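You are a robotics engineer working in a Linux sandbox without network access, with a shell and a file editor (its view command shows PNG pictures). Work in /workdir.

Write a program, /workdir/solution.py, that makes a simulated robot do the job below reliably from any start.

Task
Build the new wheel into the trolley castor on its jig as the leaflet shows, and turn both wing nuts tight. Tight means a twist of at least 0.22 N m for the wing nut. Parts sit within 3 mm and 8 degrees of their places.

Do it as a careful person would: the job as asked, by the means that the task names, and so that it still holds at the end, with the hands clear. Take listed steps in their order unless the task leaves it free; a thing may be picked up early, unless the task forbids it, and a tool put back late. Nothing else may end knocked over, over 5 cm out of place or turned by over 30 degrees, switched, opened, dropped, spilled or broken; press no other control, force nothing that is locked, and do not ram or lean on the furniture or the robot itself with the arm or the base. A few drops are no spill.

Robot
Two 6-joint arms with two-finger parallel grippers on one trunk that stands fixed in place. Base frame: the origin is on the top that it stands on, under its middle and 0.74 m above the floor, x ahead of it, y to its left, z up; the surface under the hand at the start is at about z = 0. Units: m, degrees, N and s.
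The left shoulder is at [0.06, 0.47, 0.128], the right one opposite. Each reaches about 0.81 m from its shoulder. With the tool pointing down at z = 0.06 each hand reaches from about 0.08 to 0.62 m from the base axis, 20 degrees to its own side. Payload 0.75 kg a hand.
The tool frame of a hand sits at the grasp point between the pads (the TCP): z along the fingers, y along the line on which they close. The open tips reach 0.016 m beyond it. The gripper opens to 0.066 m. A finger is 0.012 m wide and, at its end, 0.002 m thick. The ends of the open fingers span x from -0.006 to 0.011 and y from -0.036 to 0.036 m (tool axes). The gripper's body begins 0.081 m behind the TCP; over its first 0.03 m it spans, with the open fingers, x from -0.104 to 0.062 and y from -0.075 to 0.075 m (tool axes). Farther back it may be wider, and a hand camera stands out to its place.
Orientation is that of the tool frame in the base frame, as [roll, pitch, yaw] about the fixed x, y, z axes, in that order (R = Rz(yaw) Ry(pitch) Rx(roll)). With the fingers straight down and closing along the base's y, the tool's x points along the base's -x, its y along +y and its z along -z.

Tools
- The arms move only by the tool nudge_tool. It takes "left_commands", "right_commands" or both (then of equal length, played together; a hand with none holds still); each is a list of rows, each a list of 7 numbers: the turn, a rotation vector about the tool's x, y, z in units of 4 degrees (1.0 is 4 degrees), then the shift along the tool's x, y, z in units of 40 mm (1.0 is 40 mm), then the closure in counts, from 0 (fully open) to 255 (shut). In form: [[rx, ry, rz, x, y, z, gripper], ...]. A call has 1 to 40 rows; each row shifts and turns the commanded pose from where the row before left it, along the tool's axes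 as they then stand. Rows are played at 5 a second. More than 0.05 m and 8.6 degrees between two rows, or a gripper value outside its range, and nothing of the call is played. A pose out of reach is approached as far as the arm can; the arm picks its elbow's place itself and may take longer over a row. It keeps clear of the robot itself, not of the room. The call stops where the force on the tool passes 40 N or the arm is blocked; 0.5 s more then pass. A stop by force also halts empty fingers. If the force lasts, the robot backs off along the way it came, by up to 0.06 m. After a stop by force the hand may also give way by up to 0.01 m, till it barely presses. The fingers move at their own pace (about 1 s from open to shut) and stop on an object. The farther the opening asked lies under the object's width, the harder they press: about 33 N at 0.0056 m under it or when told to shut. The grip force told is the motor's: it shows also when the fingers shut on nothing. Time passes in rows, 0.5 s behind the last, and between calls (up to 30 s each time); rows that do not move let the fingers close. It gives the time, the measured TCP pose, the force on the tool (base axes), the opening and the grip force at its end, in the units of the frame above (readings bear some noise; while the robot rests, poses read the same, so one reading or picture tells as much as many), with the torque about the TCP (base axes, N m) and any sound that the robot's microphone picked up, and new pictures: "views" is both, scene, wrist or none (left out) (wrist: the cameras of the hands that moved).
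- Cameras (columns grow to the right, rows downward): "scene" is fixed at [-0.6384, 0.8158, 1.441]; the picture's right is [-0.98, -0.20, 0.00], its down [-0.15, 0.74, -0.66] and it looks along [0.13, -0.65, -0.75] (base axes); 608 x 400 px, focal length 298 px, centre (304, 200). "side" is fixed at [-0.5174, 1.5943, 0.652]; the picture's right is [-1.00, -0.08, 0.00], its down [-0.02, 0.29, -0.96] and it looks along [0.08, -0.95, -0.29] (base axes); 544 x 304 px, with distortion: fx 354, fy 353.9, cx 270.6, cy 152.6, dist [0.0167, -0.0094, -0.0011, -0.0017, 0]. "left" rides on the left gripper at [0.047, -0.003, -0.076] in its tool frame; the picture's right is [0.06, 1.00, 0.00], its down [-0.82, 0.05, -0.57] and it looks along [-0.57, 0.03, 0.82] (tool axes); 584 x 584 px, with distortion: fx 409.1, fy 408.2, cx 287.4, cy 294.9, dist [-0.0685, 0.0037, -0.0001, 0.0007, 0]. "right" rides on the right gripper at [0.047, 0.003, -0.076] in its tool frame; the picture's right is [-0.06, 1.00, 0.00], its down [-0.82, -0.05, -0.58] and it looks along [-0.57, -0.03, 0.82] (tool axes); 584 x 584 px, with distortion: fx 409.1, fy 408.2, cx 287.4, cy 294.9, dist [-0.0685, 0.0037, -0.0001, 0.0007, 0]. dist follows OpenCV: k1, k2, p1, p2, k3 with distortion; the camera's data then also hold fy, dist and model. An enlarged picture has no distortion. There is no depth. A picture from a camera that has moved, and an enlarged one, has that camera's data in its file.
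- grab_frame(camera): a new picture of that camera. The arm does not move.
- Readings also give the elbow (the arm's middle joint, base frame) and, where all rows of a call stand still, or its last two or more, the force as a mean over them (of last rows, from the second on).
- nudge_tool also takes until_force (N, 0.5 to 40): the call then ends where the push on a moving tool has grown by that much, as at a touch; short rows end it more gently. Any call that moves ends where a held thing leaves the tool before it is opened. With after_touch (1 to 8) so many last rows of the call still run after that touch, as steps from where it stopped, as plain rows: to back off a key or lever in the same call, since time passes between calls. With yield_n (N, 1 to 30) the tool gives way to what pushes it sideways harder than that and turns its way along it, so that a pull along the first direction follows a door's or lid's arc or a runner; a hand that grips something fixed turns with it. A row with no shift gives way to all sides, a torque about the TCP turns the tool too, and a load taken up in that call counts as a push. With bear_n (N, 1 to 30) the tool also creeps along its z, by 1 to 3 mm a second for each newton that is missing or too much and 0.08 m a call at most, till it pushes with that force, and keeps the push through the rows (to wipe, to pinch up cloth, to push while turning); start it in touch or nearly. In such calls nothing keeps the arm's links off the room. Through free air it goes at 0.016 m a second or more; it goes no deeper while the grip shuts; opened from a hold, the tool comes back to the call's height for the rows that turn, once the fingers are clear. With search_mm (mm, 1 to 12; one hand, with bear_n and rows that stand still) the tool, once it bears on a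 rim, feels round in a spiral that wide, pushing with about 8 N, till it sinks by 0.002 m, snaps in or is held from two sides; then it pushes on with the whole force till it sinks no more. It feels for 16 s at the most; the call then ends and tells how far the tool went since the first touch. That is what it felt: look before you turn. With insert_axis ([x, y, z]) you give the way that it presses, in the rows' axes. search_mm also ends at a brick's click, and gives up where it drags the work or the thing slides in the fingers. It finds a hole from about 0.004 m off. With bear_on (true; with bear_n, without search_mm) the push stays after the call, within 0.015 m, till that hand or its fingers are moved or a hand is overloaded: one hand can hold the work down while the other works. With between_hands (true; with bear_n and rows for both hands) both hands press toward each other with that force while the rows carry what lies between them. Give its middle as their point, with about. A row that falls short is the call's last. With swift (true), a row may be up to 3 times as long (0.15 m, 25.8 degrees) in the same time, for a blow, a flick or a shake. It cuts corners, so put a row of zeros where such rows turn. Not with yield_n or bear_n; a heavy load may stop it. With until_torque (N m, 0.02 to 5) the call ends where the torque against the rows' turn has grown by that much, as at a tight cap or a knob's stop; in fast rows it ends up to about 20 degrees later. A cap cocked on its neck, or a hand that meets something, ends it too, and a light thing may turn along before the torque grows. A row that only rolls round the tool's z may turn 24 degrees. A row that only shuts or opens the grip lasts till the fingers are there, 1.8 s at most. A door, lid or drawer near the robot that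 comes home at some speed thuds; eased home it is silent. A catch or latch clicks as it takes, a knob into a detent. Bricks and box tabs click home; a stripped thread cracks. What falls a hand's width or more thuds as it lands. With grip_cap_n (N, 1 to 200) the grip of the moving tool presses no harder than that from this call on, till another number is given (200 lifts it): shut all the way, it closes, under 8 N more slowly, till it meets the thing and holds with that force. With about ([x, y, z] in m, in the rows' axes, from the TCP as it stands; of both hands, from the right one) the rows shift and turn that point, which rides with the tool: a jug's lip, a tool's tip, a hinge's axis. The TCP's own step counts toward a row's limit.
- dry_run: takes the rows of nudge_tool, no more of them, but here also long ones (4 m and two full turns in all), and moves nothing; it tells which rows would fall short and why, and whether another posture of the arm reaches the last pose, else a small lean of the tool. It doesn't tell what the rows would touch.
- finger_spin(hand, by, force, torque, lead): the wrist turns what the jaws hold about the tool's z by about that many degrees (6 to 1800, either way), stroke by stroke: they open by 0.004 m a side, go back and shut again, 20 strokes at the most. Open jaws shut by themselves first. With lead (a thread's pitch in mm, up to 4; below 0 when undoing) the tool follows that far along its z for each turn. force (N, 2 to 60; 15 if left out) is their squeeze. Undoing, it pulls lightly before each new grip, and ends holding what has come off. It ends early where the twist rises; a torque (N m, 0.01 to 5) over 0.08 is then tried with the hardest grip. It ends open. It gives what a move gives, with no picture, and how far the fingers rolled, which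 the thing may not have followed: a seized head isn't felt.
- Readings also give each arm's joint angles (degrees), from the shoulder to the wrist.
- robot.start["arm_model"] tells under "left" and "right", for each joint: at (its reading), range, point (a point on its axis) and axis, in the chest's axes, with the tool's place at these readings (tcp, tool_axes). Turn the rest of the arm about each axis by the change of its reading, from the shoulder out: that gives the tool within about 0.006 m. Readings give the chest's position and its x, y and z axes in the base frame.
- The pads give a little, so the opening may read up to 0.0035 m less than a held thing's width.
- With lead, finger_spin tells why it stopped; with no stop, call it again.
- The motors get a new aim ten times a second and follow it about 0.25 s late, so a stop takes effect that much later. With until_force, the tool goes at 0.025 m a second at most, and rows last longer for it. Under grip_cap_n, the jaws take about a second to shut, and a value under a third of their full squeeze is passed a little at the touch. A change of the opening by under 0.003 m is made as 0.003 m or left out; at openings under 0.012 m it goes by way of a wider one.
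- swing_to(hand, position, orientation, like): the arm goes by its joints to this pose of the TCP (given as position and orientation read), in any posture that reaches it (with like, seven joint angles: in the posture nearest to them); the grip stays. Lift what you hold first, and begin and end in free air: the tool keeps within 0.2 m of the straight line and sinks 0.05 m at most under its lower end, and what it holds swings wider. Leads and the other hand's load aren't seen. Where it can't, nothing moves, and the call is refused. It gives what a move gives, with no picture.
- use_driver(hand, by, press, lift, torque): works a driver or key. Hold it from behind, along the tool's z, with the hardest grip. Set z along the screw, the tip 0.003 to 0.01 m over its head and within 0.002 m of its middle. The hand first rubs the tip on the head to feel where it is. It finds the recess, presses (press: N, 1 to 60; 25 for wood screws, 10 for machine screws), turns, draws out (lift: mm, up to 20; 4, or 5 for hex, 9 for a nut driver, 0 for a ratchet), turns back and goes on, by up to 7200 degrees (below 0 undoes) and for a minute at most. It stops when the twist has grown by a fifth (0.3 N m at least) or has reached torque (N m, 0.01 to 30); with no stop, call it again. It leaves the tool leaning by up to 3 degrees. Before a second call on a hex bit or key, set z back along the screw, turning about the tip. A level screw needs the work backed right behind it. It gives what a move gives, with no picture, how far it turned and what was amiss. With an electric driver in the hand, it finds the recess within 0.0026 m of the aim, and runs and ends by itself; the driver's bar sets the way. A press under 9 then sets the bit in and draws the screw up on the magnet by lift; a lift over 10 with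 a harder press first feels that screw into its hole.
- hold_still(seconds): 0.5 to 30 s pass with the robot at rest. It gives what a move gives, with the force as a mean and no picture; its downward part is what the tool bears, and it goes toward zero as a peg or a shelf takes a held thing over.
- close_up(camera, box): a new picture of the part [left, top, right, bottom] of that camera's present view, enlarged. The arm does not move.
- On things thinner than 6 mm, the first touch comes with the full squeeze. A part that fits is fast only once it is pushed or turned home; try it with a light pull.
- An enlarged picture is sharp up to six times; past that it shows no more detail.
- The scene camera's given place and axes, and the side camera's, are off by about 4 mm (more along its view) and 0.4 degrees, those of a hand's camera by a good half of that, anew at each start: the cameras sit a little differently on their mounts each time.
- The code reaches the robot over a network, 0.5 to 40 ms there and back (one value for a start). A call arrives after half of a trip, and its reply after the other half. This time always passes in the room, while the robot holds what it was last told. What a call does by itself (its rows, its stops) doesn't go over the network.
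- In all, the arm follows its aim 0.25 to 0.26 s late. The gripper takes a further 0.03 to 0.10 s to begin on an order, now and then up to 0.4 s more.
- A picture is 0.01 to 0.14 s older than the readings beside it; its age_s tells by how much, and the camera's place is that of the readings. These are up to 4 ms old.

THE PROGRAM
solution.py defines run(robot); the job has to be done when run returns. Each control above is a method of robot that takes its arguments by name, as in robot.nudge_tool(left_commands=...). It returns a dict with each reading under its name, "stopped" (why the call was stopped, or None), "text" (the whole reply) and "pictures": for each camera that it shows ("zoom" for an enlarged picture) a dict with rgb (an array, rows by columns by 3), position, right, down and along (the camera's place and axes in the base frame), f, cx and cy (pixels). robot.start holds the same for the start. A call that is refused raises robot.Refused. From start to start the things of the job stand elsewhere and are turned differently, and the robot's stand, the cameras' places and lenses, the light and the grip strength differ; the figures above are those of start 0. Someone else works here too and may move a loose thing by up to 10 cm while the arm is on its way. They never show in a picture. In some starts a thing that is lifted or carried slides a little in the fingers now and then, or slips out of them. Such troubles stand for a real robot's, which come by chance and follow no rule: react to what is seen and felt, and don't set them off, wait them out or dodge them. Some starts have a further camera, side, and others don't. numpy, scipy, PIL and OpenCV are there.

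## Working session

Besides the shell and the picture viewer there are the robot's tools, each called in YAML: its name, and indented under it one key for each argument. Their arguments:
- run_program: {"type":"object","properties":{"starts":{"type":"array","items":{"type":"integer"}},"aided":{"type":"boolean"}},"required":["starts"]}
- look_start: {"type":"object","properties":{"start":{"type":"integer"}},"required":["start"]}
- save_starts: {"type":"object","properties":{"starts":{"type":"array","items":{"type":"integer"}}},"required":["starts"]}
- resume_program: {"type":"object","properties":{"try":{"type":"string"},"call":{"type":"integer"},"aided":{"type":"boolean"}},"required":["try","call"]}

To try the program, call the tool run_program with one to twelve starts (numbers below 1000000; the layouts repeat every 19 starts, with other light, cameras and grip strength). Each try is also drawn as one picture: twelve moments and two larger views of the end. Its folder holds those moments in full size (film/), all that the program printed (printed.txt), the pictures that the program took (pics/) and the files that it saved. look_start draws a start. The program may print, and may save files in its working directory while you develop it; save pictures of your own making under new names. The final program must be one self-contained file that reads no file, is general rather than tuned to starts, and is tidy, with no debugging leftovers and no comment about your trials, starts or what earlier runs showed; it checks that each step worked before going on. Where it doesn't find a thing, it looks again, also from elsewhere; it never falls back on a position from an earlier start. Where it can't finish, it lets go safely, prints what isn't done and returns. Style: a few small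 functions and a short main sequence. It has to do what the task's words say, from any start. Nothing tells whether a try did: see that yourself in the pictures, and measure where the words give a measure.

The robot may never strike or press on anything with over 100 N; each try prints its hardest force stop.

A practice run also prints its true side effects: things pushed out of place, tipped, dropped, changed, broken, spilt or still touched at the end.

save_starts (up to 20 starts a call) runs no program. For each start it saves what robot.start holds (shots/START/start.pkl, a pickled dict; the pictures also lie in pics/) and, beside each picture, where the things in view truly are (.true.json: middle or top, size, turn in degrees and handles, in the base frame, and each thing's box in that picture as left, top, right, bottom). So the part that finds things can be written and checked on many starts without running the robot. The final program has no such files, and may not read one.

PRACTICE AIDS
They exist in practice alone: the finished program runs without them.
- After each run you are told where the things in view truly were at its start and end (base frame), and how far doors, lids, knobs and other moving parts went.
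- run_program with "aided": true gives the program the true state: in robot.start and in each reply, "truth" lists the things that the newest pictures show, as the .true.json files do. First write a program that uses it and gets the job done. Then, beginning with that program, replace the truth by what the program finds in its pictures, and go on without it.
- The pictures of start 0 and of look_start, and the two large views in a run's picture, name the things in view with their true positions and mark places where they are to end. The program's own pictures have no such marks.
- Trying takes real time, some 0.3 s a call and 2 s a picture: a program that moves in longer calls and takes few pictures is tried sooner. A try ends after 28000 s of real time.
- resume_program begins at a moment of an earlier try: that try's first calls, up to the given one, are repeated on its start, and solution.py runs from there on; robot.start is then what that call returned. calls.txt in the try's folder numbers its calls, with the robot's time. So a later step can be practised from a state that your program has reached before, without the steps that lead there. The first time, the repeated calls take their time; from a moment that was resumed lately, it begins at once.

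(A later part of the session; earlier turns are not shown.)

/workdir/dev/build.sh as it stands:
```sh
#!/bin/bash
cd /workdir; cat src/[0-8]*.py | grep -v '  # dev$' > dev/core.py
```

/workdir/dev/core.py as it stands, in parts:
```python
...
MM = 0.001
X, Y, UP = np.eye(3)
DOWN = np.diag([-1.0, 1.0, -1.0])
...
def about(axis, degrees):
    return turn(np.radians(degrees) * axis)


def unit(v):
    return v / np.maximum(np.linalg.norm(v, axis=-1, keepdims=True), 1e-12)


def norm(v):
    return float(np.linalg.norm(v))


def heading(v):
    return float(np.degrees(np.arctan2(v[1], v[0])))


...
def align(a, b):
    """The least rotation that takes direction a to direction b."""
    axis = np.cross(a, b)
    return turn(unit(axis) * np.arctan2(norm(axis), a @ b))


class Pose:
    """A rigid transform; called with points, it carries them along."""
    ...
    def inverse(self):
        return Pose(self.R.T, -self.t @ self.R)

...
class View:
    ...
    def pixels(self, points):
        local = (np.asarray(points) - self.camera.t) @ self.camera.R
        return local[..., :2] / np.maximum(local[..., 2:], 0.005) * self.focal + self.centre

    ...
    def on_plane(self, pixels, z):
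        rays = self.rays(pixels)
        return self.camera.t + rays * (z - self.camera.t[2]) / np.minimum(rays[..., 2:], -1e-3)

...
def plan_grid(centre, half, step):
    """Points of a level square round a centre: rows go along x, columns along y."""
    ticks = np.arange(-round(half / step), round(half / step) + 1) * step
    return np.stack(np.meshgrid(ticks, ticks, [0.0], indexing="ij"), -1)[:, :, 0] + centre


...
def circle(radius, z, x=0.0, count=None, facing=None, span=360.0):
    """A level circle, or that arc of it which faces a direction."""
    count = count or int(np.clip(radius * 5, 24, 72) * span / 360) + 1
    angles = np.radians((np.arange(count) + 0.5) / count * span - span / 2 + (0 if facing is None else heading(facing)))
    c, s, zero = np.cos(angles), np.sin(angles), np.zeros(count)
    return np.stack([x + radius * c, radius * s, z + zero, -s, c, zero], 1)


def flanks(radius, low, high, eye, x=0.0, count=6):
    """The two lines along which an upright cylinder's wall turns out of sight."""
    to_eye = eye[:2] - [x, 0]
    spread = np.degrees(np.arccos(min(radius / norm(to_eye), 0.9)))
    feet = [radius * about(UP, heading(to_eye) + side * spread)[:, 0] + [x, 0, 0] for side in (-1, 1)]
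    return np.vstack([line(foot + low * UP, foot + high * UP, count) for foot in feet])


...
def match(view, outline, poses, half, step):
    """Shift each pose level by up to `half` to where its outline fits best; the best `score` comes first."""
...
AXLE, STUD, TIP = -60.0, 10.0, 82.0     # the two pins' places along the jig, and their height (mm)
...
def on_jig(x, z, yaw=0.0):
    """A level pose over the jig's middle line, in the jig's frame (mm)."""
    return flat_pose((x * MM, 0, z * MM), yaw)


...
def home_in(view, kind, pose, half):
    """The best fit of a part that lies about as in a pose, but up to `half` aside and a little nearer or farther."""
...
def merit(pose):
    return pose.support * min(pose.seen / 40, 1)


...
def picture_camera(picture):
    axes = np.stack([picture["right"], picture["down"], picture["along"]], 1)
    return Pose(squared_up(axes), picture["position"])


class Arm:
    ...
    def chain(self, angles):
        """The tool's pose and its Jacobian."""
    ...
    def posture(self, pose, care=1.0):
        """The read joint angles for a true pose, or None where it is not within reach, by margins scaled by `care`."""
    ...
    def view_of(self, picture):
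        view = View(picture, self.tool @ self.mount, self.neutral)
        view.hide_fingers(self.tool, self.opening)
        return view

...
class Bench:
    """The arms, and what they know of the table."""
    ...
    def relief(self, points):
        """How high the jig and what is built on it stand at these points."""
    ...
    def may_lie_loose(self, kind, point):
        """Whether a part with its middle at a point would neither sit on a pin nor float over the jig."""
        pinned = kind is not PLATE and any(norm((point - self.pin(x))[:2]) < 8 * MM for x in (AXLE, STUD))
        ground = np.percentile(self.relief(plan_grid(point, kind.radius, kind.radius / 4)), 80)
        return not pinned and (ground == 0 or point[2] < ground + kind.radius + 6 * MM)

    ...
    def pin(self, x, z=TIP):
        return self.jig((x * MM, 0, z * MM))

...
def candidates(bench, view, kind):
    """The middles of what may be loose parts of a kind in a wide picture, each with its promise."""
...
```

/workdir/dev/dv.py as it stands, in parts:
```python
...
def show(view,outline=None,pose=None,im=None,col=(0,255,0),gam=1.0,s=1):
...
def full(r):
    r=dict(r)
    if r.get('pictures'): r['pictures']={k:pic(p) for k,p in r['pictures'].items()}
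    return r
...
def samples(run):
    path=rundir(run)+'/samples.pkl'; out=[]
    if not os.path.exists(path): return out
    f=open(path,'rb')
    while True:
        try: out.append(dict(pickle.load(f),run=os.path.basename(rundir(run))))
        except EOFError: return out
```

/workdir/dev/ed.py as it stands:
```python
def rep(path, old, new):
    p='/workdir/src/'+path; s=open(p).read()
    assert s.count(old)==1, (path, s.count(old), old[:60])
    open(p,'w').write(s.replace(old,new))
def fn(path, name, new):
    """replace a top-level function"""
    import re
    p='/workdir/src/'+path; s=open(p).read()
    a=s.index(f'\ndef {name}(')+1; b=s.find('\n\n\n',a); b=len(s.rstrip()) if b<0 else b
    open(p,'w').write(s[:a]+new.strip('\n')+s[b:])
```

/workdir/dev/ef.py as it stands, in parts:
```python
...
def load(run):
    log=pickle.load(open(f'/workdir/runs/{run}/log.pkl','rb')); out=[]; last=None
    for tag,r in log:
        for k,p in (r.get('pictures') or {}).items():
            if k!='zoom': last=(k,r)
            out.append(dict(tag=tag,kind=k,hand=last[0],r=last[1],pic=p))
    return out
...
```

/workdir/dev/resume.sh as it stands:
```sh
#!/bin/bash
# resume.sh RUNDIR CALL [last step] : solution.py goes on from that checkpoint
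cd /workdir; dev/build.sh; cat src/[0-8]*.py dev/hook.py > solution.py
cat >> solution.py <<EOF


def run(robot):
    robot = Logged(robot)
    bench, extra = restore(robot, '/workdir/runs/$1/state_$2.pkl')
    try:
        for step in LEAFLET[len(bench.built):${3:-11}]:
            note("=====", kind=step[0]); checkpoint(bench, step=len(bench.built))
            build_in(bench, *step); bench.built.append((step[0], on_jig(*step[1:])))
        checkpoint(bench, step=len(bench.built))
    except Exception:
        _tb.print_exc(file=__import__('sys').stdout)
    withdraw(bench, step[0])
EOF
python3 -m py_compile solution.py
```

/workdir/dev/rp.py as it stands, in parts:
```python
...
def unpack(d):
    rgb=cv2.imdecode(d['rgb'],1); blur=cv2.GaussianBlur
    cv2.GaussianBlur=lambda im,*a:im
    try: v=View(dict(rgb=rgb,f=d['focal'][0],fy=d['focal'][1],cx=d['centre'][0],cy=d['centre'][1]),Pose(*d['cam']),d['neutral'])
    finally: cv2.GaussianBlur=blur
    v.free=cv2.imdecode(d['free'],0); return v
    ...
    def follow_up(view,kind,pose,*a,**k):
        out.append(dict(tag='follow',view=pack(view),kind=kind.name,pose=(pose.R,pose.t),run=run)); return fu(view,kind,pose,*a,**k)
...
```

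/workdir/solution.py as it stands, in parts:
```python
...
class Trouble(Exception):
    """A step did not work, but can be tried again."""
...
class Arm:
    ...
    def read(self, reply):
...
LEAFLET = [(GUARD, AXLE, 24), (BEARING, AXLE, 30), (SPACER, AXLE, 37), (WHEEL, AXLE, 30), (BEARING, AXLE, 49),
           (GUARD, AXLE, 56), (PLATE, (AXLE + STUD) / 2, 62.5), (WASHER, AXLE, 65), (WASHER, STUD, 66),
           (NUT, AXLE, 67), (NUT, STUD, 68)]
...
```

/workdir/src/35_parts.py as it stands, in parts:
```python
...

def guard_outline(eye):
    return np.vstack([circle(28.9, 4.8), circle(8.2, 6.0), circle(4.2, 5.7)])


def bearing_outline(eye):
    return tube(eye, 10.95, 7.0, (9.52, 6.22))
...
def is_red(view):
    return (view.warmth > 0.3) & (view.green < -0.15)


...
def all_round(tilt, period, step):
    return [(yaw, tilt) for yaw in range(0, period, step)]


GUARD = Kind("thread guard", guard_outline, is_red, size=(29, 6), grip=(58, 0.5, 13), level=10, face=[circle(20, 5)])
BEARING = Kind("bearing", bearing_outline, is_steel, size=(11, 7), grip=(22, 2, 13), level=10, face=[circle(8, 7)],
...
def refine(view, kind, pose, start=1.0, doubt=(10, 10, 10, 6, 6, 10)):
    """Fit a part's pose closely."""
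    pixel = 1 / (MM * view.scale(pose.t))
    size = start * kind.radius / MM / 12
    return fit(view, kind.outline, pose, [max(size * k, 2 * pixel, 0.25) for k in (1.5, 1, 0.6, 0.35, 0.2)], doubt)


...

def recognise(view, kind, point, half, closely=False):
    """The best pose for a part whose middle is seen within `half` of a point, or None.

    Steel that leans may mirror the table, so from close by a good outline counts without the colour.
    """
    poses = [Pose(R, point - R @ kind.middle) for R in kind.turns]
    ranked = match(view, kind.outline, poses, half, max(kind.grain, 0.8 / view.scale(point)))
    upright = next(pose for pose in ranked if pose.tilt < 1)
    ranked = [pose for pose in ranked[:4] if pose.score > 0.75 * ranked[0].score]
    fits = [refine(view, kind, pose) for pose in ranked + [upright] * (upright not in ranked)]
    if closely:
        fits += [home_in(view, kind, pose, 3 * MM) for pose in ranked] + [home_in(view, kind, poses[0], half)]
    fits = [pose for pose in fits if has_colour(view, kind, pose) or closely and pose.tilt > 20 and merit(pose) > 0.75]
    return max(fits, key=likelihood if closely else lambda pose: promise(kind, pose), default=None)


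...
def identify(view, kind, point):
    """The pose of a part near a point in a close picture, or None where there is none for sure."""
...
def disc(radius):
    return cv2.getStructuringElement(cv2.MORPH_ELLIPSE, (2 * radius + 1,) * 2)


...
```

```bash
cd /workdir && cp -r src src_048 && python3 - <<'E'
import sys; sys.path.insert(0,'dev')
from ed import *
fn('35_parts.py','guard_outline','''
def guard_outline(eye):
    face = np.copysign(1, eye[2] - 3)
    return np.vstack([circle(radius, 3 + face * rise) for radius, rise in ((28.9, 1.8), (8.2, 3.0), (4.2, 2.7))])
''')
rep('35_parts.py','level=10, face=[circle(20, 5)])','''level=10, face=[circle(20, 5)],
             turns=chain([(0, 0)], all_round(20, 360, 30), *[all_round(tilt, 360, 15) for tilt in (38, 56, 72)]))''')
E
dev/build.sh
cat > dev/g1.py <<'E'
from rp import *
import json,time
st=pickle.load(open('/workdir/runs/050_start1141/state_36.pkl','rb'))
class R: start=full(st['start'])
b=Bench(R); b.jig=Pose(*st['jig'])
raw=[a.mount for a in b.arms]
for arm,a in zip(b.arms,st['arms']): arm.neutral,arm.mount=a['neutral'],Pose(*a['mount'])
def view(name,i):
    p=json.load(open(f'/workdir/runs/048_start1141/pics/{name}.json')); p['rgb']=cv2.imread(f'/workdir/runs/048_start1141/pics/{name}.png')[...,::-1].copy()
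    arm=b.arms[i]; arm.offsets=np.zeros(6); arm.angles=arm.posture(picture_camera(p)@raw[i].inverse(),0.1); arm.offsets=st['arms'][i]['offsets']
    return arm.view_of(p)
def d(p): return p and (round(p.support,2),p.seen,round(p.tilt),round(heading(p.axis)-b.jig.yaw),(b.jig.inverse()(p(GUARD.middle))*1e3).round(1).tolist(),b.may_lie_loose(GUARD,p(GUARD.middle)))
if __name__=='__main__':
    ims=[]
    for name,x in (('093_zoom',AXLE),('096_zoom',50)):
        v=view(name,1); middle=b.pin(x,40); out=[]; t0=time.time()
        for spot in plan_grid(middle, 0.064, 0.032).reshape(-1, 3):
            tops = b.relief(plan_grid(spot, 0.016, 0.004))
            for low, high in ((5, 27), (27, 52), (52, 70)):
                level = tops[(tops > low * MM) & (tops < high * MM)]
                if len(level):
                    p=recognise(v, GUARD, np.r_[spot[:2], np.median(level) + GUARD.height / 2], 18 * MM)
                    if p: out.append(p)
        out.sort(key=lambda p:-p.support); print(name,time.time()-t0)
        for p in out[:5]: print('  ',d(p))
        ims.append(show(v,GUARD.outline,out[0] if out else None))
        if x==AXLE: pt=out[0](GUARD.middle)
    for name,i in (('083_zoom',1),('093_zoom',1)):
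        t0=time.time(); v=view(name,i); p=identify(v,GUARD,pt); print(name,d(p),time.time()-t0); ims.append(show(v,GUARD.outline,p))
    for name,i in (('078_right',1),('089_left',0)):
        t0=time.time(); v=view(name,i); print(name,[(round(s,2),(b.jig.inverse()(q)*1e3).round().tolist()) for s,q in candidates(b,v,GUARD)],time.time()-t0)
    cv2.imwrite('/workdir/pics/g1.png',np.hstack([cv2.resize(i,(450,450),interpolation=cv2.INTER_AREA) for i in ims]))
E
cd dev && python3 g1.py
```

```text
093_zoom 3.0830490589141846
   (0.64, 90, 72, 16, [-46.5, 3.6, 48.5], np.True_)
   (0.31, 44, 72, 212, [-54.2, -22.8, 26.7], np.True_)
   (0.22, 31, 34, 195, [-40.9, 6.6, 60.4], np.False_)
096_zoom 3.6524131298065186
   (0.64, 66, 71, 15, [-46.5, 3.5, 50.9], np.True_)
   (0.37, 52, 70, 193, [-36.4, -4.2, 25.2], np.True_)
   (0.37, 52, 70, 194, [-41.5, -5.3, 12.0], np.True_)
083_zoom None 0.8299117088317871
093_zoom None 0.7599959373474121
078_right [] 0.15680956840515137
089_left [(0.9, [-73.0, -186.0, 21.0])] 0.24835777282714844
```

View /workdir/pics/g1.png

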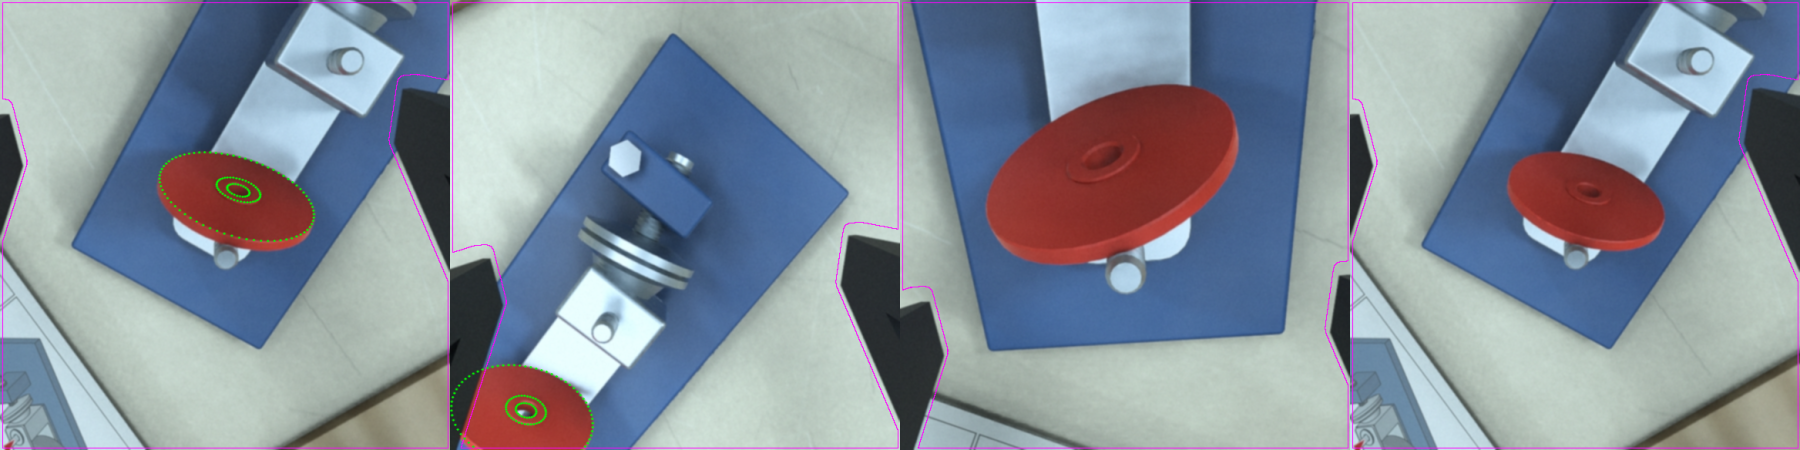

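```bash
cd /workdir && ls runs/*/samples.pkl | wc -l; cat > dev/g2.py <<'E'
from rp import *
import glob,time
from multiprocessing import Pool
def old(eye):
    face = np.copysign(1, eye[2] - 3)
    return np.vstack([circle(radius, 3 + face * rise) for radius, rise in ((28.9, 1.8), (8.2, 3.0), (4.2, 2.7))])
def sil(eye):
    face = np.copysign(1, eye[2] - 3)
    rim=[circle(28.9, 3 + s*face*1.8, facing=-s*eye, span=180) for s in (-1,1)]
    return np.vstack(rim+[circle(8.2,3+3*face),circle(4.2,3+2.7*face)])
def load(p):
    out=[]
    with open(p,'rb') as f:
        while True:
            try: s=pickle.load(f)
            except EOFError: return out
            if s['kind']=='thread guard' and s['tag'] in('follow','inspect','placed','strays'): s['run']=p.split('/')[-2]; out.append(s)
def one(s):
    v=unpack(s['view']); r=[]
    for o in (old,sil):
        GUARD.outline=o
        r.append(home_in(v,GUARD,Pose(*s['pose']),5*MM))
    return [r[0].support,r[1].support,*(r[1].t-r[0].t)*1e3,r[0].tilt,r[1].tilt]
if __name__=='__main__':
    S=[s for p in sorted(glob.glob('/workdir/runs/*/samples.pkl')) for s in load(p)]
    pickle.dump(S,open('/tmp/guard.pkl','wb'))
    F=[s for s in S if s['tag']=='follow']; print(len(S),len(F))
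    with Pool(4) as p: A=np.array(p.map(one,F))
    np.set_printoptions(precision=2,suppress=True)
    print(np.percentile(A,[0,5,25,50,75,95,100],axis=0))
E
cd dev && time python3 g2.py
```

```text
128
1040 502
[[ 0.04  0.06 -0.53 -0.6  -1.16  0.02  0.01]
 [ 0.69  0.75 -0.1  -0.25 -0.37  0.12  0.19]
 [ 0.75  0.81  0.02 -0.09 -0.21  0.36  0.42]
 [ 0.85  0.84  0.08 -0.04 -0.06  0.57  0.65]
 [ 0.89  0.87  0.16  0.02  0.1   0.87  0.91]
 [ 0.93  0.91  0.32  0.12  0.31  2.07  2.23]
 [ 0.99  0.93  0.62  1.63  3.19 33.28 32.7 ]]
real	0m35.181s
user	0m44.956s
sys	0m2.558s
```

```bash
cd /workdir && python3 - <<'E'
import sys; sys.path.insert(0,'dev')
from ed import *
fn('35_parts.py','guard_outline','''
def guard_outline(eye):
    """The silhouette of the rim, and the hub on whichever face is seen."""
    face = np.copysign(1, eye[2] - 3)
    rim = [circle(28.9, 3 - 1.8 * face * side, facing=side * eye, span=180) for side in (-1, 1)]
    return np.vstack(rim + [circle(8.2, 3 + 3.0 * face), circle(4.2, 3 + 2.7 * face)])
''')
E
dev/build.sh; cd dev && python3 g1.py; cat > g3.py <<'E'
from g1 import *
pt=b.jig(np.array([-46.5,3.6,50])*MM)
V=[view('083_zoom',1),view('093_zoom',1),view('096_zoom',1)]
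P=[recognise(v,GUARD,pt,10*MM,True) for v in V]
S=[s for s in pickle.load(open('/tmp/guard.pkl','rb')) if s['tag']=='follow'][::25]
W=[unpack(s['view']) for s in S]; Q=[home_in(v,GUARD,Pose(*s['pose']),5*MM) for v,s in zip(W,S)]
for r in (28.8,28.9,29.0):
  for h in (1.6,1.8,1.9,2.0,2.2):
    def o(eye):
        face = np.copysign(1, eye[2] - 3)
        rim = [circle(r, 3 - h * face * side, facing=side * eye, span=180) for side in (-1, 1)]
        return np.vstack(rim + [circle(8.2, 3 + 3.0 * face), circle(4.2, 3 + 2.7 * face)])
    GUARD.outline=o
    print(r,h,[round(refine(v,GUARD,p,0.5).support,2) for v,p in zip(V,P)],round(np.mean([refine(v,GUARD,p,0.5).support for v,p in zip(W,Q)]),3))
E
python3 g3.py
```

```text
093_zoom 3.1016440391540527
   (0.65, 91, 72, 15, [-46.4, 3.6, 49.6], np.True_)
   (0.3, 43, 72, 211, [-56.5, -22.0, 22.1], np.True_)
   (0.21, 29, 33, 199, [-38.4, 7.3, 67.0], np.False_)
096_zoom 3.637504816055298
   (0.37, 47, 70, 197, [-38.5, 7.6, 27.2], np.True_)
   (0.35, 49, 70, 193, [-22.0, -2.2, 62.2], np.False_)
   (0.35, 49, 71, 193, [-40.4, -4.2, 15.2], np.True_)
083_zoom (0.74, 105, 72, 16, [-46.6, 3.8, 50.3], np.True_) 0.8144912719726562
093_zoom (0.69, 97, 72, 15, [-46.4, 3.7, 49.9], np.True_) 0.754826545715332
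078_right [] 0.15591049194335938
089_left [(0.91, [-73.0, -186.0, 16.0]), (0.5, [-45.0, 11.0, 36.0])] 0.25560855865478516
28.8 1.6 [0.72, 0.64, 0.71] 0.836
28.8 1.8 [0.7, 0.64, 0.7] 0.834
28.8 1.9 [0.73, 0.67, 0.69] 0.835
28.8 2.0 [0.73, 0.69, 0.68] 0.834
28.8 2.2 [0.7, 0.69, 0.65] 0.83
28.9 1.6 [0.72, 0.65, 0.7] 0.844
28.9 1.8 [0.72, 0.65, 0.7] 0.838
28.9 1.9 [0.74, 0.68, 0.68] 0.834
28.9 2.0 [0.72, 0.71, 0.67] 0.829
28.9 2.2 [0.7, 0.7, 0.63] 0.827
29.0 1.6 [0.72, 0.65, 0.7] 0.835
29.0 1.8 [0.74, 0.69, 0.68] 0.837
29.0 1.9 [0.74, 0.7, 0.67] 0.828
29.0 2.0 [0.72, 0.71, 0.65] 0.825
29.0 2.2 [0.72, 0.71, 0.63] 0.823
```

View /workdir/pics/g1.png

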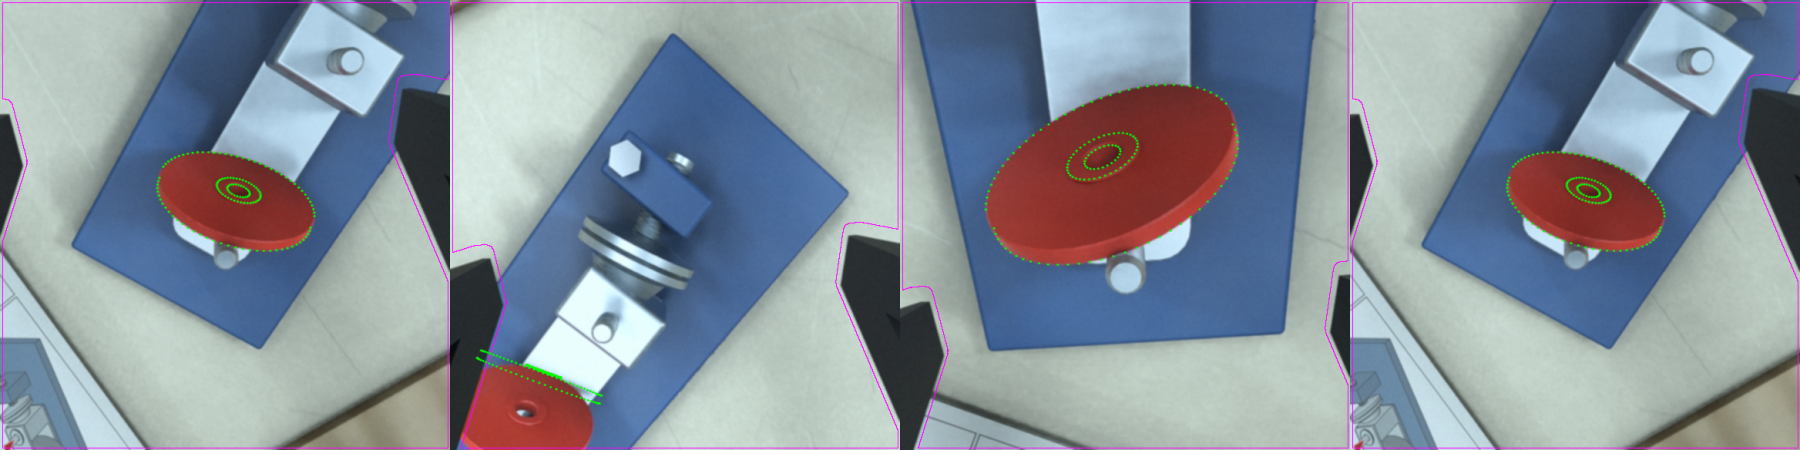

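```bash
cd /workdir && python3 - <<'E'
import sys; sys.path.insert(0,'dev')
from ed import *
rep('35_parts.py','''level=10, face=[circle(20, 5)],
             turns=chain([(0, 0)], all_round(20, 360, 30), *[all_round(tilt, 360, 15) for tilt in (38, 56, 72)]))''','level=10, face=[circle(20, 5)])')
fn('35_parts.py','guard_outline','''
def guard_outline(eye):
    """The silhouette of the rim, and the hub on whichever face is seen."""
    face = np.copysign(1, eye[2] - 3)
    rim = [circle(28.9, 3 - 1.8 * face * side, facing=side * eye, span=180) for side in (-1, 1)]
    hub = [circle(radius, 3 + face * rise, count=22) for radius, rise in ((8.2, 3.0), (4.2, 2.7))]
    edgewise = abs(eye[2] - 3) < norm(eye) / 5
    return np.vstack(rim + ([flanks(28.9, 1.4, 4.6, eye)] if edgewise else hub))
''')
rep('35_parts.py','''def recognise(view, kind, point, half, closely=False):''','''def leaning_guards(view, point):
    """The poses near a point in which a guard would show as one of the picture's red ellipses."""
    sight = unit(point - view.camera.t)
    red = cv2.morphologyEx(is_red(view) * view.free, cv2.MORPH_OPEN, disc(1))
    for patch in cv2.findContours(red, cv2.RETR_EXTERNAL, cv2.CHAIN_APPROX_NONE)[0]:
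        axes = align(UP, sight)
        rays = view.rays(patch[:, 0]) @ axes
        centre, sides, angle = cv2.minAreaRect(np.float32(rays[:, :2] / rays[:, 2:]))
        distance = 2 * GUARD.radius / max(*sides, 1e-3)
        middle = view.camera.t + distance * axes @ [*centre, 1]
        narrow = axes @ about(UP, angle + 90 * np.argmin(sides)) @ X
        share = np.clip((min(sides) * distance - 3 * MM) / (2 * GUARD.radius), 0, 1)
        for side in (-1, 1) * (norm(middle - point) < 2 * GUARD.radius):
            axis = share * sight + side * np.sqrt(1 - share ** 2) * narrow
            R = align(UP, axis * np.copysign(1, axis[2]))
            yield Pose(R, middle - R @ GUARD.middle)


def recognise(view, kind, point, half, closely=False):''')
rep('35_parts.py','''    fits = [refine(view, kind, pose) for pose in ranked + [upright] * (upright not in ranked)]
''','''    leaning = list(leaning_guards(view, point)) if kind is GUARD else []
    fits = [refine(view, kind, pose) for pose in ranked + [upright] * (upright not in ranked) + leaning]
''')
E
dev/build.sh; cd dev && python3 g1.py; cat > g4.py <<'E'
from g1 import *
ims=[]
pt=b.jig(np.array([-46.5,3.6,50])*MM)
for name,i in (('078_right',1),('089_left',0)):
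    v=view(name,i); q=v.on_plane(v.pixels(pt),0.013); p=recognise(v,GUARD,q,14*MM); print(name,d(p),[ (round(x.tilt),(b.jig.inverse()(x(GUARD.middle))*1e3).round().tolist()) for x in leaning_guards(v,pt)], d(recognise(v,GUARD,pt,14*MM)))
E
python3 g4.py
```

```text
Traceback (most recent call last):
  File "/workdir/dev/g1.py", line 22, in <module>
    p=recognise(v, GUARD, np.r_[spot[:2], np.median(level) + GUARD.height / 2], 18 * MM)
  File "/workdir/dev/core.py", line 556, in recognise
    leaning = list(leaning_guards(view, point)) if kind is GUARD else []
              ~~~~^^^^^^^^^^^^^^^^^^^^^^^^^^^^^
  File "/workdir/dev/core.py", line 541, in leaning_guards
    for side in (-1, 1) * (norm(middle - point) < 2 * GUARD.radius):
                ~~~~~~~~^~~~~~~~~~~~~~~~~~~~~~~~~~~~~~~~~~~~~~~~~~~
TypeError: can't multiply sequence by non-int of type 'numpy.bool'
Traceback (most recent call last):
  File "/workdir/dev/g4.py", line 5, in <module>
    v=view(name,i); q=v.on_plane(v.pixels(pt),0.013); p=recognise(v,GUARD,q,14*MM); print(name,d(p),[ (round(x.tilt),(b.jig.inverse()(x(GUARD.middle))*1e3).round().tolist()) for x in leaning_guards(v,pt)], d(recognise(v,GUARD,pt,14*MM)))
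                                                        ~~~~~~~~~^^^^^^^^^^^^^^^^^
  File "/workdir/dev/core.py", line 556, in recognise
    leaning = list(leaning_guards(view, point)) if kind is GUARD else []
              ~~~~^^^^^^^^^^^^^^^^^^^^^^^^^^^^^
  File "/workdir/dev/core.py", line 541, in leaning_guards
    for side in (-1, 1) * (norm(middle - point) < 2 * GUARD.radius):
                ~~~~~~~~^~~~~~~~~~~~~~~~~~~~~~~~~~~~~~~~~~~~~~~~~~~
TypeError: can't multiply sequence by non-int of type 'numpy.bool'
```

View /workdir/pics/g1.png

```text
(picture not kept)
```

```bash
cd /workdir && python3 - <<'E'
import sys; sys.path.insert(0,'dev')
from ed import *
fn('35_parts.py','leaning_guards','''
def leaning_guards(view, point):
    """The poses near a point in which a guard would show as one of the picture's red ellipses."""
    red = cv2.morphologyEx(is_red(view) * view.free, cv2.MORPH_OPEN, disc(1))
    for patch in cv2.findContours(red, cv2.RETR_EXTERNAL, cv2.CHAIN_APPROX_NONE)[0]:
        rays = unit(view.rays(patch[:, 0]))
        sight = unit(rays.mean(0))
        axes = align(-UP, sight) @ DOWN
        centre, sides, angle = cv2.minAreaRect(np.float32(rays @ axes[:, :2] / (rays @ axes[:, 2:])))
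        distance = 2 * GUARD.radius / max(*sides, 1e-3)
        middle = view.camera.t + distance * axes @ [*centre, 1]
        if norm(middle - point) < 2 * GUARD.radius:
            narrow = axes @ about(UP, angle + 90 * np.argmin(sides)) @ X
            share = np.clip((min(sides) * distance - 3 * MM) / (2 * GUARD.radius), 0, 1)
            for side in (-1, 1):
                axis = share * sight + side * np.sqrt(1 - share ** 2) * narrow
                R = align(UP, axis * np.copysign(1, axis[2]))
                yield Pose(R, middle - R @ GUARD.middle)
''')
E
dev/build.sh; cd dev && python3 g1.py; python3 g4.py
```

```text
093_zoom 0.43985533714294434
   (0.76, 90, 72, 15, [-46.4, 3.7, 49.8], np.True_)
   (0.76, 90, 72, 15, [-46.4, 3.7, 49.8], np.True_)
   (0.76, 90, 72, 15, [-46.4, 3.7, 49.8], np.True_)
   (0.76, 90, 72, 15, [-46.4, 3.7, 49.8], np.True_)
   (0.76, 90, 72, 15, [-46.4, 3.7, 49.8], np.True_)
096_zoom 0.4153769016265869
   (0.59, 48, 74, 14, [-48.3, 3.3, 43.5], np.True_)
   (0.59, 48, 74, 14, [-48.3, 3.3, 43.5], np.True_)
   (0.59, 48, 74, 14, [-48.3, 3.3, 43.5], np.True_)
   (0.59, 48, 74, 14, [-48.3, 3.3, 43.5], np.True_)
083_zoom (0.81, 96, 72, 16, [-46.6, 3.8, 50.3], np.True_) 0.5947716236114502
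093_zoom (0.77, 91, 72, 15, [-46.3, 3.7, 49.9], np.True_) 0.551140546798706
078_right [(0.71, [-47.0, 3.0, 50.0])] 0.06053471565246582
089_left [(0.81, [-73.0, -187.0, 20.0]), (0.99, [-46.0, 4.0, 47.0])] 0.08369565010070801
078_right (0.71, 84, 72, 14, [-47.3, 3.1, 50.0], np.True_) [(4, [-50.0, 2.0, 50.0]), (74, [-50.0, 2.0, 50.0])] (0.71, 84, 72, 14, [-47.3, 3.1, 50.0], np.True_)
089_left (0.99, 85, 72, 15, [-46.1, 4.5, 47.3], np.True_) [(84, [-47.0, 5.0, 47.0]), (72, [-47.0, 5.0, 47.0])] (0.99, 85, 72, 15, [-46.1, 4.5, 47.3], np.True_)
```

View /workdir/pics/g1.png

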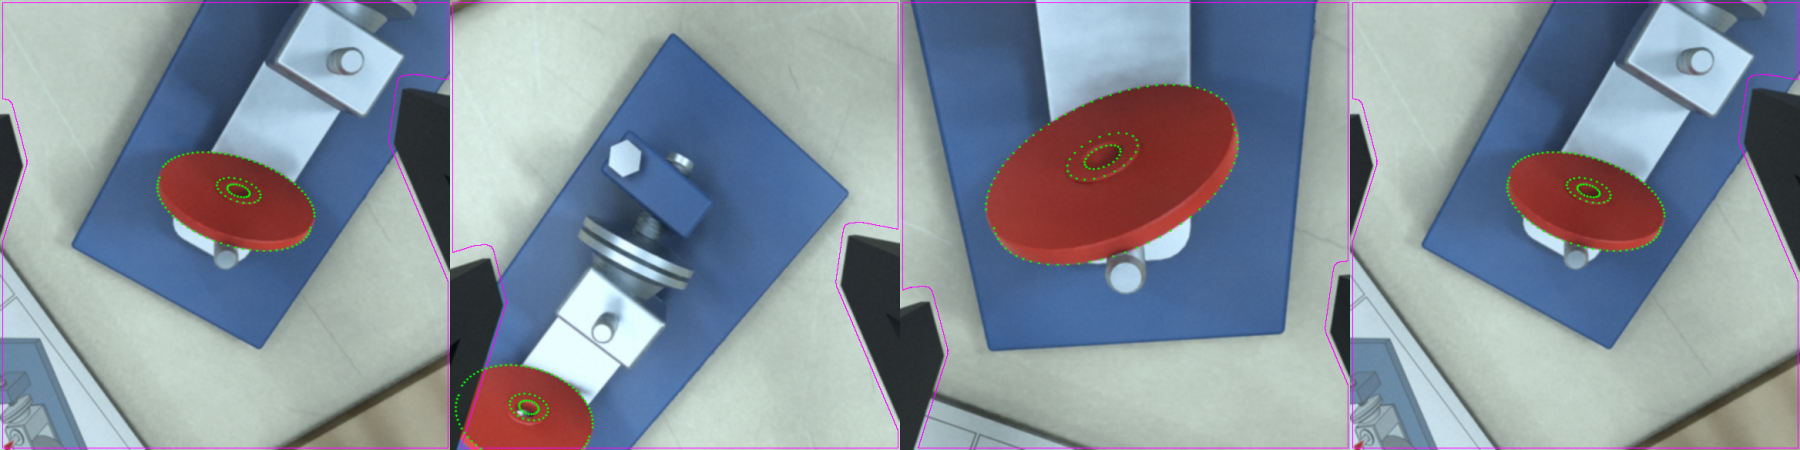

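```bash
cd /workdir && cat src_048/[0-8]*.py | grep -v '  # dev$' > dev/core48.py && cat > dev/g5.py <<'E'
from rp import *
import core48 as O, core as N, time
from multiprocessing import Pool
def placed(M,v,jig,x,seat):
    k=M.GUARD; poses=[jig@M.on_jig(x,z,0) for z in np.arange(seat-1,TIP+2)]; step=k.radius/40
    best=M.match(v,k.outline,poses,max(1*MM,step),step)[:3]+poses[1:2]
    p=max((M.refine(v,k,pose,0.6,(0.5,0.5,3,4,4,6)) for pose in best),key=M.merit)
    return p if M.merit(p)>0.6 else None
def one(s):
    r=[]
    for M in (O,N):
        v=unpack(s['view']); t0=time.time()
        if s['tag']=='inspect': p=M.identify(v,M.GUARD,s['point'])
        elif s['tag']=='follow': p=M.follow_up(v,M.GUARD,Pose(*s['pose']),5*MM)
        elif s['tag']=='placed': p=placed(M,v,Pose(*s['jig']),s['x'],s['seat'])
        r.append(p and (p.t,p.tilt,p.support,time.time()-t0))
    return r
if __name__=='__main__':
    S=[s for s in pickle.load(open('/tmp/guard.pkl','rb')) if s['tag']!='strays' and (s['tag']!='placed' or 'seat' in s)]
    with Pool(4) as p: R=p.map(one,S)
    np.set_printoptions(precision=2,suppress=True)
    for tag in ('inspect','follow','placed'):
        A=[]
        for i,(s,(a,c)) in enumerate(zip(S,R)):
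            if s['tag']!=tag: continue
            if bool(a)!=bool(c) or a and (norm(a[0]-c[0])>1.5*MM or abs(a[1]-c[1])>3): print(i,tag,s['run'],s['note'],a and (a[0]*1e3,round(a[1],1),round(a[2],2)),c and (c[0]*1e3,round(c[1],1),round(c[2],2)))
            if a and c: A.append([*(c[0]-a[0])*1e3,a[1],c[1],a[2],c[2],a[3],c[3]])
        print(tag,len(A)); print(np.percentile(A,[0,2,25,50,75,98,100],axis=0))
E
cd dev && time python3 g5.py
```

```text
15 inspect 017_start8 29 (array([183.63, 338.06,  14.53]), 0.7, 0.84) (array([183.04, 338.39,  15.99]), 0.4, 0.87)
316 inspect 030_start58 19 None (array([ 59.53, 137.23,  -2.96]), 2.5, 0.77)
317 inspect 030_start58 20 None (array([ 58.84, 137.13,  -3.38]), 2.6, 0.96)
358 inspect 030_start63 34 (array([226.53, 270.92,  13.75]), 1.1, 0.87) (array([225.81, 270.82,  15.4 ]), 0.4, 0.87)
509 inspect 033_start83 2 (array([258.28, 338.78,  13.74]), 0.8, 0.84) (array([257.77, 339.21,  15.15]), 0.2, 0.86)
513 inspect 033_start83 35 (array([253.76, 248.91,  13.12]), 0.9, 0.88) (array([253.07, 249.3 ,  14.99]), 0.5, 0.89)
808 inspect 038_start116 16 (array([167.16,  -9.63,  15.36]), 16.9, 0.95) (array([166.98,  -9.46,  16.89]), 18.4, 0.78)
953 inspect 040_start133 37 (array([233.1 , 333.15,  13.63]), 0.5, 0.81) (array([232.67, 333.63,  15.04]), 0.5, 0.83)
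inspect 265
[[-0.72 -0.5  -1.09  0.06  0.05  0.73  0.78  0.06  0.07]
 [-0.42 -0.32 -0.76  0.08  0.09  0.79  0.79  0.07  0.08]
 [ 0.04 -0.18 -0.28  0.26  0.34  0.81  0.82  0.13  0.15]
 [ 0.1  -0.13 -0.15  0.43  0.52  0.84  0.85  0.15  0.16]
 [ 0.13 -0.06 -0.03  0.71  0.74  0.86  0.88  0.21  0.24]
 [ 0.28  0.4   1.4  16.94 18.03  0.94  0.92  1.2   1.4 ]
 [ 0.38  0.51  1.87 33.15 34.04  0.99  0.94  1.37  1.63]]
25 follow 023_start0 38 (array([338.28, -14.8 ,  90.48]), 3.3, 0.84) (array([338.19, -14.65,  91.46]), 0.2, 0.59)
34 follow 023_start10 44 (array([193.22, 287.33,  15.43]), 0.0, 0.64) (array([193.31, 287.27,  15.5 ]), 3.7, 0.87)
393 follow 030_start67 40 (array([192.78, 287.22,  14.19]), 0.0, 0.64) (array([192.9 , 287.17,  14.24]), 3.7, 0.86)
follow 501
[[-0.58 -0.69 -0.79  0.    0.    0.58  0.59  0.03  0.03]
 [-0.27 -0.47 -0.61  0.    0.    0.63  0.69  0.03  0.03]
 [ 0.04 -0.12 -0.29  0.01  0.    0.74  0.8   0.05  0.05]
 [ 0.11 -0.07 -0.16  0.04  0.09  0.85  0.84  0.07  0.06]
 [ 0.19  0.02 -0.11  0.42  0.42  0.89  0.87  0.08  0.08]
 [ 0.5   0.24  0.28 11.13 11.13  0.94  0.92  0.12  0.11]
 [ 0.61  0.56  0.97 33.21 33.2   1.    0.93  0.14  0.13]]
placed 225
[[-0.23 -0.32 -0.3   0.22  0.19  0.71  0.66  0.04  0.04]
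 [-0.15 -0.21 -0.09  0.37  0.4   0.73  0.72  0.04  0.04]
 [-0.04 -0.07  0.21  1.07  0.99  0.79  0.76  0.09  0.08]
 [ 0.01 -0.03  0.45  1.45  1.29  0.82  0.79  0.11  0.1 ]
 [ 0.08  0.03  0.63  1.82  1.63  0.85  0.81  0.14  0.13]
 [ 0.18  0.13  1.09  2.57  2.53  0.89  0.84  0.21  0.2 ]
 [ 0.25  0.17  1.28  7.05  6.92  0.91  0.89  0.24  0.23]]
real	1m21.881s
user	2m39.235s
sys	0m0.570s
```

```bash
cd /workdir/dev && cat > g6.py <<'E'
from rp import *
S=pickle.load(open('/tmp/guard.pkl','rb'))
for tag in ('inspect','follow','placed'):
    E=[]
    for s in S:
        if s['tag']!=tag or tag=='placed' and 'seat' not in s: continue
        cam=s['view']['cam'][1]
        p=Pose(t=s['point']) if tag=='inspect' else Pose(*s['pose']) if tag=='follow' else Pose(*s['jig'])@on_jig(s['x'],s['seat'])
        e=p.inverse()(cam); E.append(np.degrees(np.arcsin(e[2]/norm(e))))
    print(tag,np.percentile(E,[0,1,5,25,50,75,100]).round())
E
python3 g6.py
```

```text
inspect [70. 70. 71. 72. 72. 73. 77.]
follow [61. 62. 63. 64. 68. 70. 74.]
placed [69. 69. 70. 71. 73. 75. 76.]
```

```bash
cd /workdir && python3 - <<'E'
import sys; sys.path.insert(0,'dev')
from ed import *
fn('35_parts.py','guard_outline','''
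def guard_outline(eye):
    """The rings on the face that is seen. From a low angle it is the rim's silhouette that shows best."""
    face, rise = np.copysign(1, eye[2] - 3), abs(eye[2] - 3) / norm(eye)
    hub = np.vstack([circle(8.2, 3 + 3.0 * face), circle(4.2, 3 + 2.7 * face)])
    if rise > 0.84:
        return np.vstack([circle(28.9, 3 + 1.8 * face), hub])
    rim = [circle(28.9, 3 - 1.8 * face * side, facing=side * eye, span=180) for side in (-1, 1)]
    return np.vstack(rim + [hub[::2] if rise > 0.2 else flanks(28.9, 1.4, 4.6, eye)])
''')
E
dev/build.sh; cd dev && python3 g1.py; python3 g4.py; python3 g5.py; cd ..; sed -n '/^def run/,$p' runs/047_start950/solution.py
```

```text
093_zoom 0.43277764320373535
   (0.78, 84, 72, 15, [-46.3, 3.7, 50.1], np.True_)
   (0.78, 84, 72, 15, [-46.3, 3.7, 50.1], np.True_)
   (0.78, 84, 72, 15, [-46.3, 3.7, 50.1], np.True_)
   (0.78, 84, 72, 15, [-46.3, 3.7, 50.1], np.True_)
   (0.78, 84, 72, 15, [-46.3, 3.7, 50.1], np.True_)
096_zoom 0.4331803321838379
   (0.53, 39, 74, 13, [-49.6, 2.7, 39.6], np.True_)
   (0.53, 39, 74, 13, [-49.6, 2.7, 39.6], np.True_)
   (0.53, 39, 74, 13, [-49.6, 2.7, 39.6], np.True_)
   (0.53, 39, 74, 13, [-49.6, 2.7, 39.6], np.True_)
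083_zoom (0.83, 90, 72, 16, [-46.5, 3.8, 50.3], np.True_) 0.6094214916229248
093_zoom (0.79, 85, 72, 15, [-46.3, 3.7, 50.1], np.True_) 0.5434393882751465
078_right [(0.72, [-47.0, 3.0, 50.0])] 0.05608177185058594
089_left [(0.76, [-73.0, -186.0, 19.0]), (0.99, [-46.0, 4.0, 47.0])] 0.07863235473632812
078_right (0.72, 78, 72, 14, [-47.1, 3.1, 50.2], np.True_) [(4, [-50.0, 2.0, 50.0]), (74, [-50.0, 2.0, 50.0])] (0.72, 78, 72, 14, [-47.1, 3.1, 50.2], np.True_)
089_left (0.99, 85, 72, 15, [-46.1, 4.5, 47.3], np.True_) [(84, [-47.0, 5.0, 47.0]), (72, [-47.0, 5.0, 47.0])] (0.99, 85, 72, 15, [-46.1, 4.5, 47.3], np.True_)
316 inspect 030_start58 19 None (array([ 59.53, 137.22,  -2.94]), 2.5, 0.76)
317 inspect 030_start58 20 None (array([ 58.9 , 137.23,  -3.16]), 2.9, 0.94)
inspect 265
[[-0.03 -0.57 -1.31  0.06  0.06  0.73  0.79  0.08  0.09]
 [-0.02 -0.14 -0.29  0.08  0.08  0.79  0.8   0.08  0.09]
 [ 0.    0.    0.    0.26  0.27  0.81  0.81  0.16  0.19]
 [ 0.    0.    0.    0.43  0.45  0.84  0.84  0.17  0.21]
 [ 0.    0.    0.    0.71  0.72  0.86  0.86  0.25  0.31]
 [ 0.1   0.01  0.07 16.94 17.04  0.94  0.95  1.42  1.62]
 [ 0.52  0.1   0.39 33.15 33.65  0.99  0.99  1.62  1.93]]
follow 501
[[ 0.    0.    0.    0.    0.    0.58  0.58  0.04  0.04]
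 [ 0.    0.    0.    0.    0.    0.63  0.63  0.04  0.04]
 [ 0.    0.    0.    0.01  0.01  0.74  0.74  0.07  0.08]
 [ 0.    0.    0.    0.04  0.04  0.85  0.85  0.08  0.08]
 [ 0.    0.    0.    0.42  0.42  0.89  0.89  0.09  0.09]
 [ 0.    0.    0.   11.13 11.13  0.94  0.94  0.13  0.13]
 [ 0.    0.    0.   33.21 33.21  1.    1.    0.14  0.15]]
placed 225
[[0.   0.   0.   0.22 0.22 0.71 0.71 0.05 0.05]
 [0.   0.   0.   0.37 0.37 0.73 0.73 0.05 0.05]
 [0.   0.   0.   1.07 1.07 0.79 0.79 0.11 0.11]
 [0.   0.   0.   1.45 1.45 0.82 0.82 0.15 0.14]
 [0.   0.   0.   1.82 1.82 0.85 0.85 0.17 0.17]
 [0.   0.   0.   2.57 2.57 0.89 0.89 0.25 0.26]
 [0.   0.   0.   7.05 7.05 0.91 0.91 0.27 0.28]]
def run(robot):
    robot = Logged(robot)
    bench, extra = restore(robot, '/workdir/runs/044_start950/state_36.pkl')
    bench.busy = bench.arms[1]; bench.built.pop(); real = globals()['fetch']
    def once(*a):
        globals()['fetch'] = real; raise Trouble('resumed after the nut left the pin')
    globals()['fetch'] = once
    try:
        for step in LEAFLET[len(bench.built):10]:
            note("=====", kind=step[0]); checkpoint(bench, step=len(bench.built))
            build_in(bench, *step); bench.built.append((step[0], on_jig(*step[1:])))
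        checkpoint(bench, step=len(bench.built))
    except Exception:
        _tb.print_exc(file=__import__('sys').stdout)
    withdraw(bench, step[0])
```

```bash
cd /workdir && dev/resume.sh 050_start1141 36 1 && python3 - <<'E'
s=open('solution.py').read()
s=s.replace("""    try:
        for step in LEAFLET[len(bench.built):1]:""","""    real = globals()['fetch'], globals()['put_on']; bench.arms[0].closure = 255.0
    def once(*a):
        globals()['fetch'], globals()['put_on'] = real; raise Trouble('resumed after the slip')
    globals()['fetch'], globals()['put_on'] = (lambda *a: (None, None)), once
    try:
        for step in LEAFLET[len(bench.built):1]:""")
open('solution.py','w').write(s)
E
tail -18 solution.py
```

```text
        _pickle.dump(dict(tag=tag, view=packed, kind=kind and kind.name, note=_NOTE['n'] + 1, **data), f)


def run(robot):
    robot = Logged(robot)
    bench, extra = restore(robot, '/workdir/runs/050_start1141/state_36.pkl')
    real = globals()['fetch'], globals()['put_on']; bench.arms[0].closure = 255.0
    def once(*a):
        globals()['fetch'], globals()['put_on'] = real; raise Trouble('resumed after the slip')
    globals()['fetch'], globals()['put_on'] = (lambda *a: (None, None)), once
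    try:
        for step in LEAFLET[len(bench.built):1]:
            note("=====", kind=step[0]); checkpoint(bench, step=len(bench.built))
            build_in(bench, *step); bench.built.append((step[0], on_jig(*step[1:])))
        checkpoint(bench, step=len(bench.built))
    except Exception:
        _tb.print_exc(file=__import__('sys').stdout)
    withdraw(bench, step[0])
```

resume_program:
  try: "048_start1141"
  call: 58

```text
start 1141: the program ran to its end; ended at 253 s after 93 calls; force stops 0; side effects: none; picture: runs/052_start1141/film.png
truly, at the start (base frame, m): castor fork middle [0.253, -0.038, 0.041], turned -153.0 degrees; thread guard middle [0.229, 0.251, 0.019], turned 92.0 degrees; thread guard middle [0.233, 0.161, 0.019], turned 92.0 degrees; ball bearing middle [0.318, 0.275, 0.02], turned 92.0 degrees; ball bearing middle [0.324, 0.145, 0.02], turned 92.0 degrees; brass spacer middle [0.283, 0.27, 0.014], turned 70.0 degrees; new trolley wheel middle [0.302, -0.245, 0.027], turned 89.0 degrees; fork side plate middle [0.295, -0.365, 0.026], turned -1.0 degrees; wheel board middle [0.271, -0.3, 0.01], turned -91.0 degrees; castor leaflet middle [0.502, -0.028, 0.133], turned -91.0 degrees; hub parts board middle [0.276, 0.208, 0.01], turned -88.0 degrees
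truly, at the end (base frame, m): castor fork middle [0.253, -0.038, 0.041], turned -153.0 degrees; thread guard middle [0.306, -0.01, 0.027], turned 27.0 degrees; thread guard middle [0.233, 0.161, 0.019], turned 92.0 degrees; ball bearing middle [0.324, 0.145, 0.02], turned 92.0 degrees; new trolley wheel middle [0.302, -0.245, 0.027], turned 89.0 degrees; fork side plate middle [0.295, -0.365, 0.026], turned -1.0 degrees; flat washer middle [0.212, -0.204, 0.017], turned 89.0 degrees; flat washer middle [0.211, -0.259, 0.017], turned 89.0 degrees; wing nut middle [0.14, -0.308, 0.01], turned -114.0 degrees; wing nut middle [0.199, -0.279, 0.018], turned -64.0 degrees; wheel board middle [0.271, -0.3, 0.01], turned -91.0 degrees; hub parts board middle [0.276, 0.208, 0.01], turned -88.0 degrees
Trying again: resumed after the slip
```

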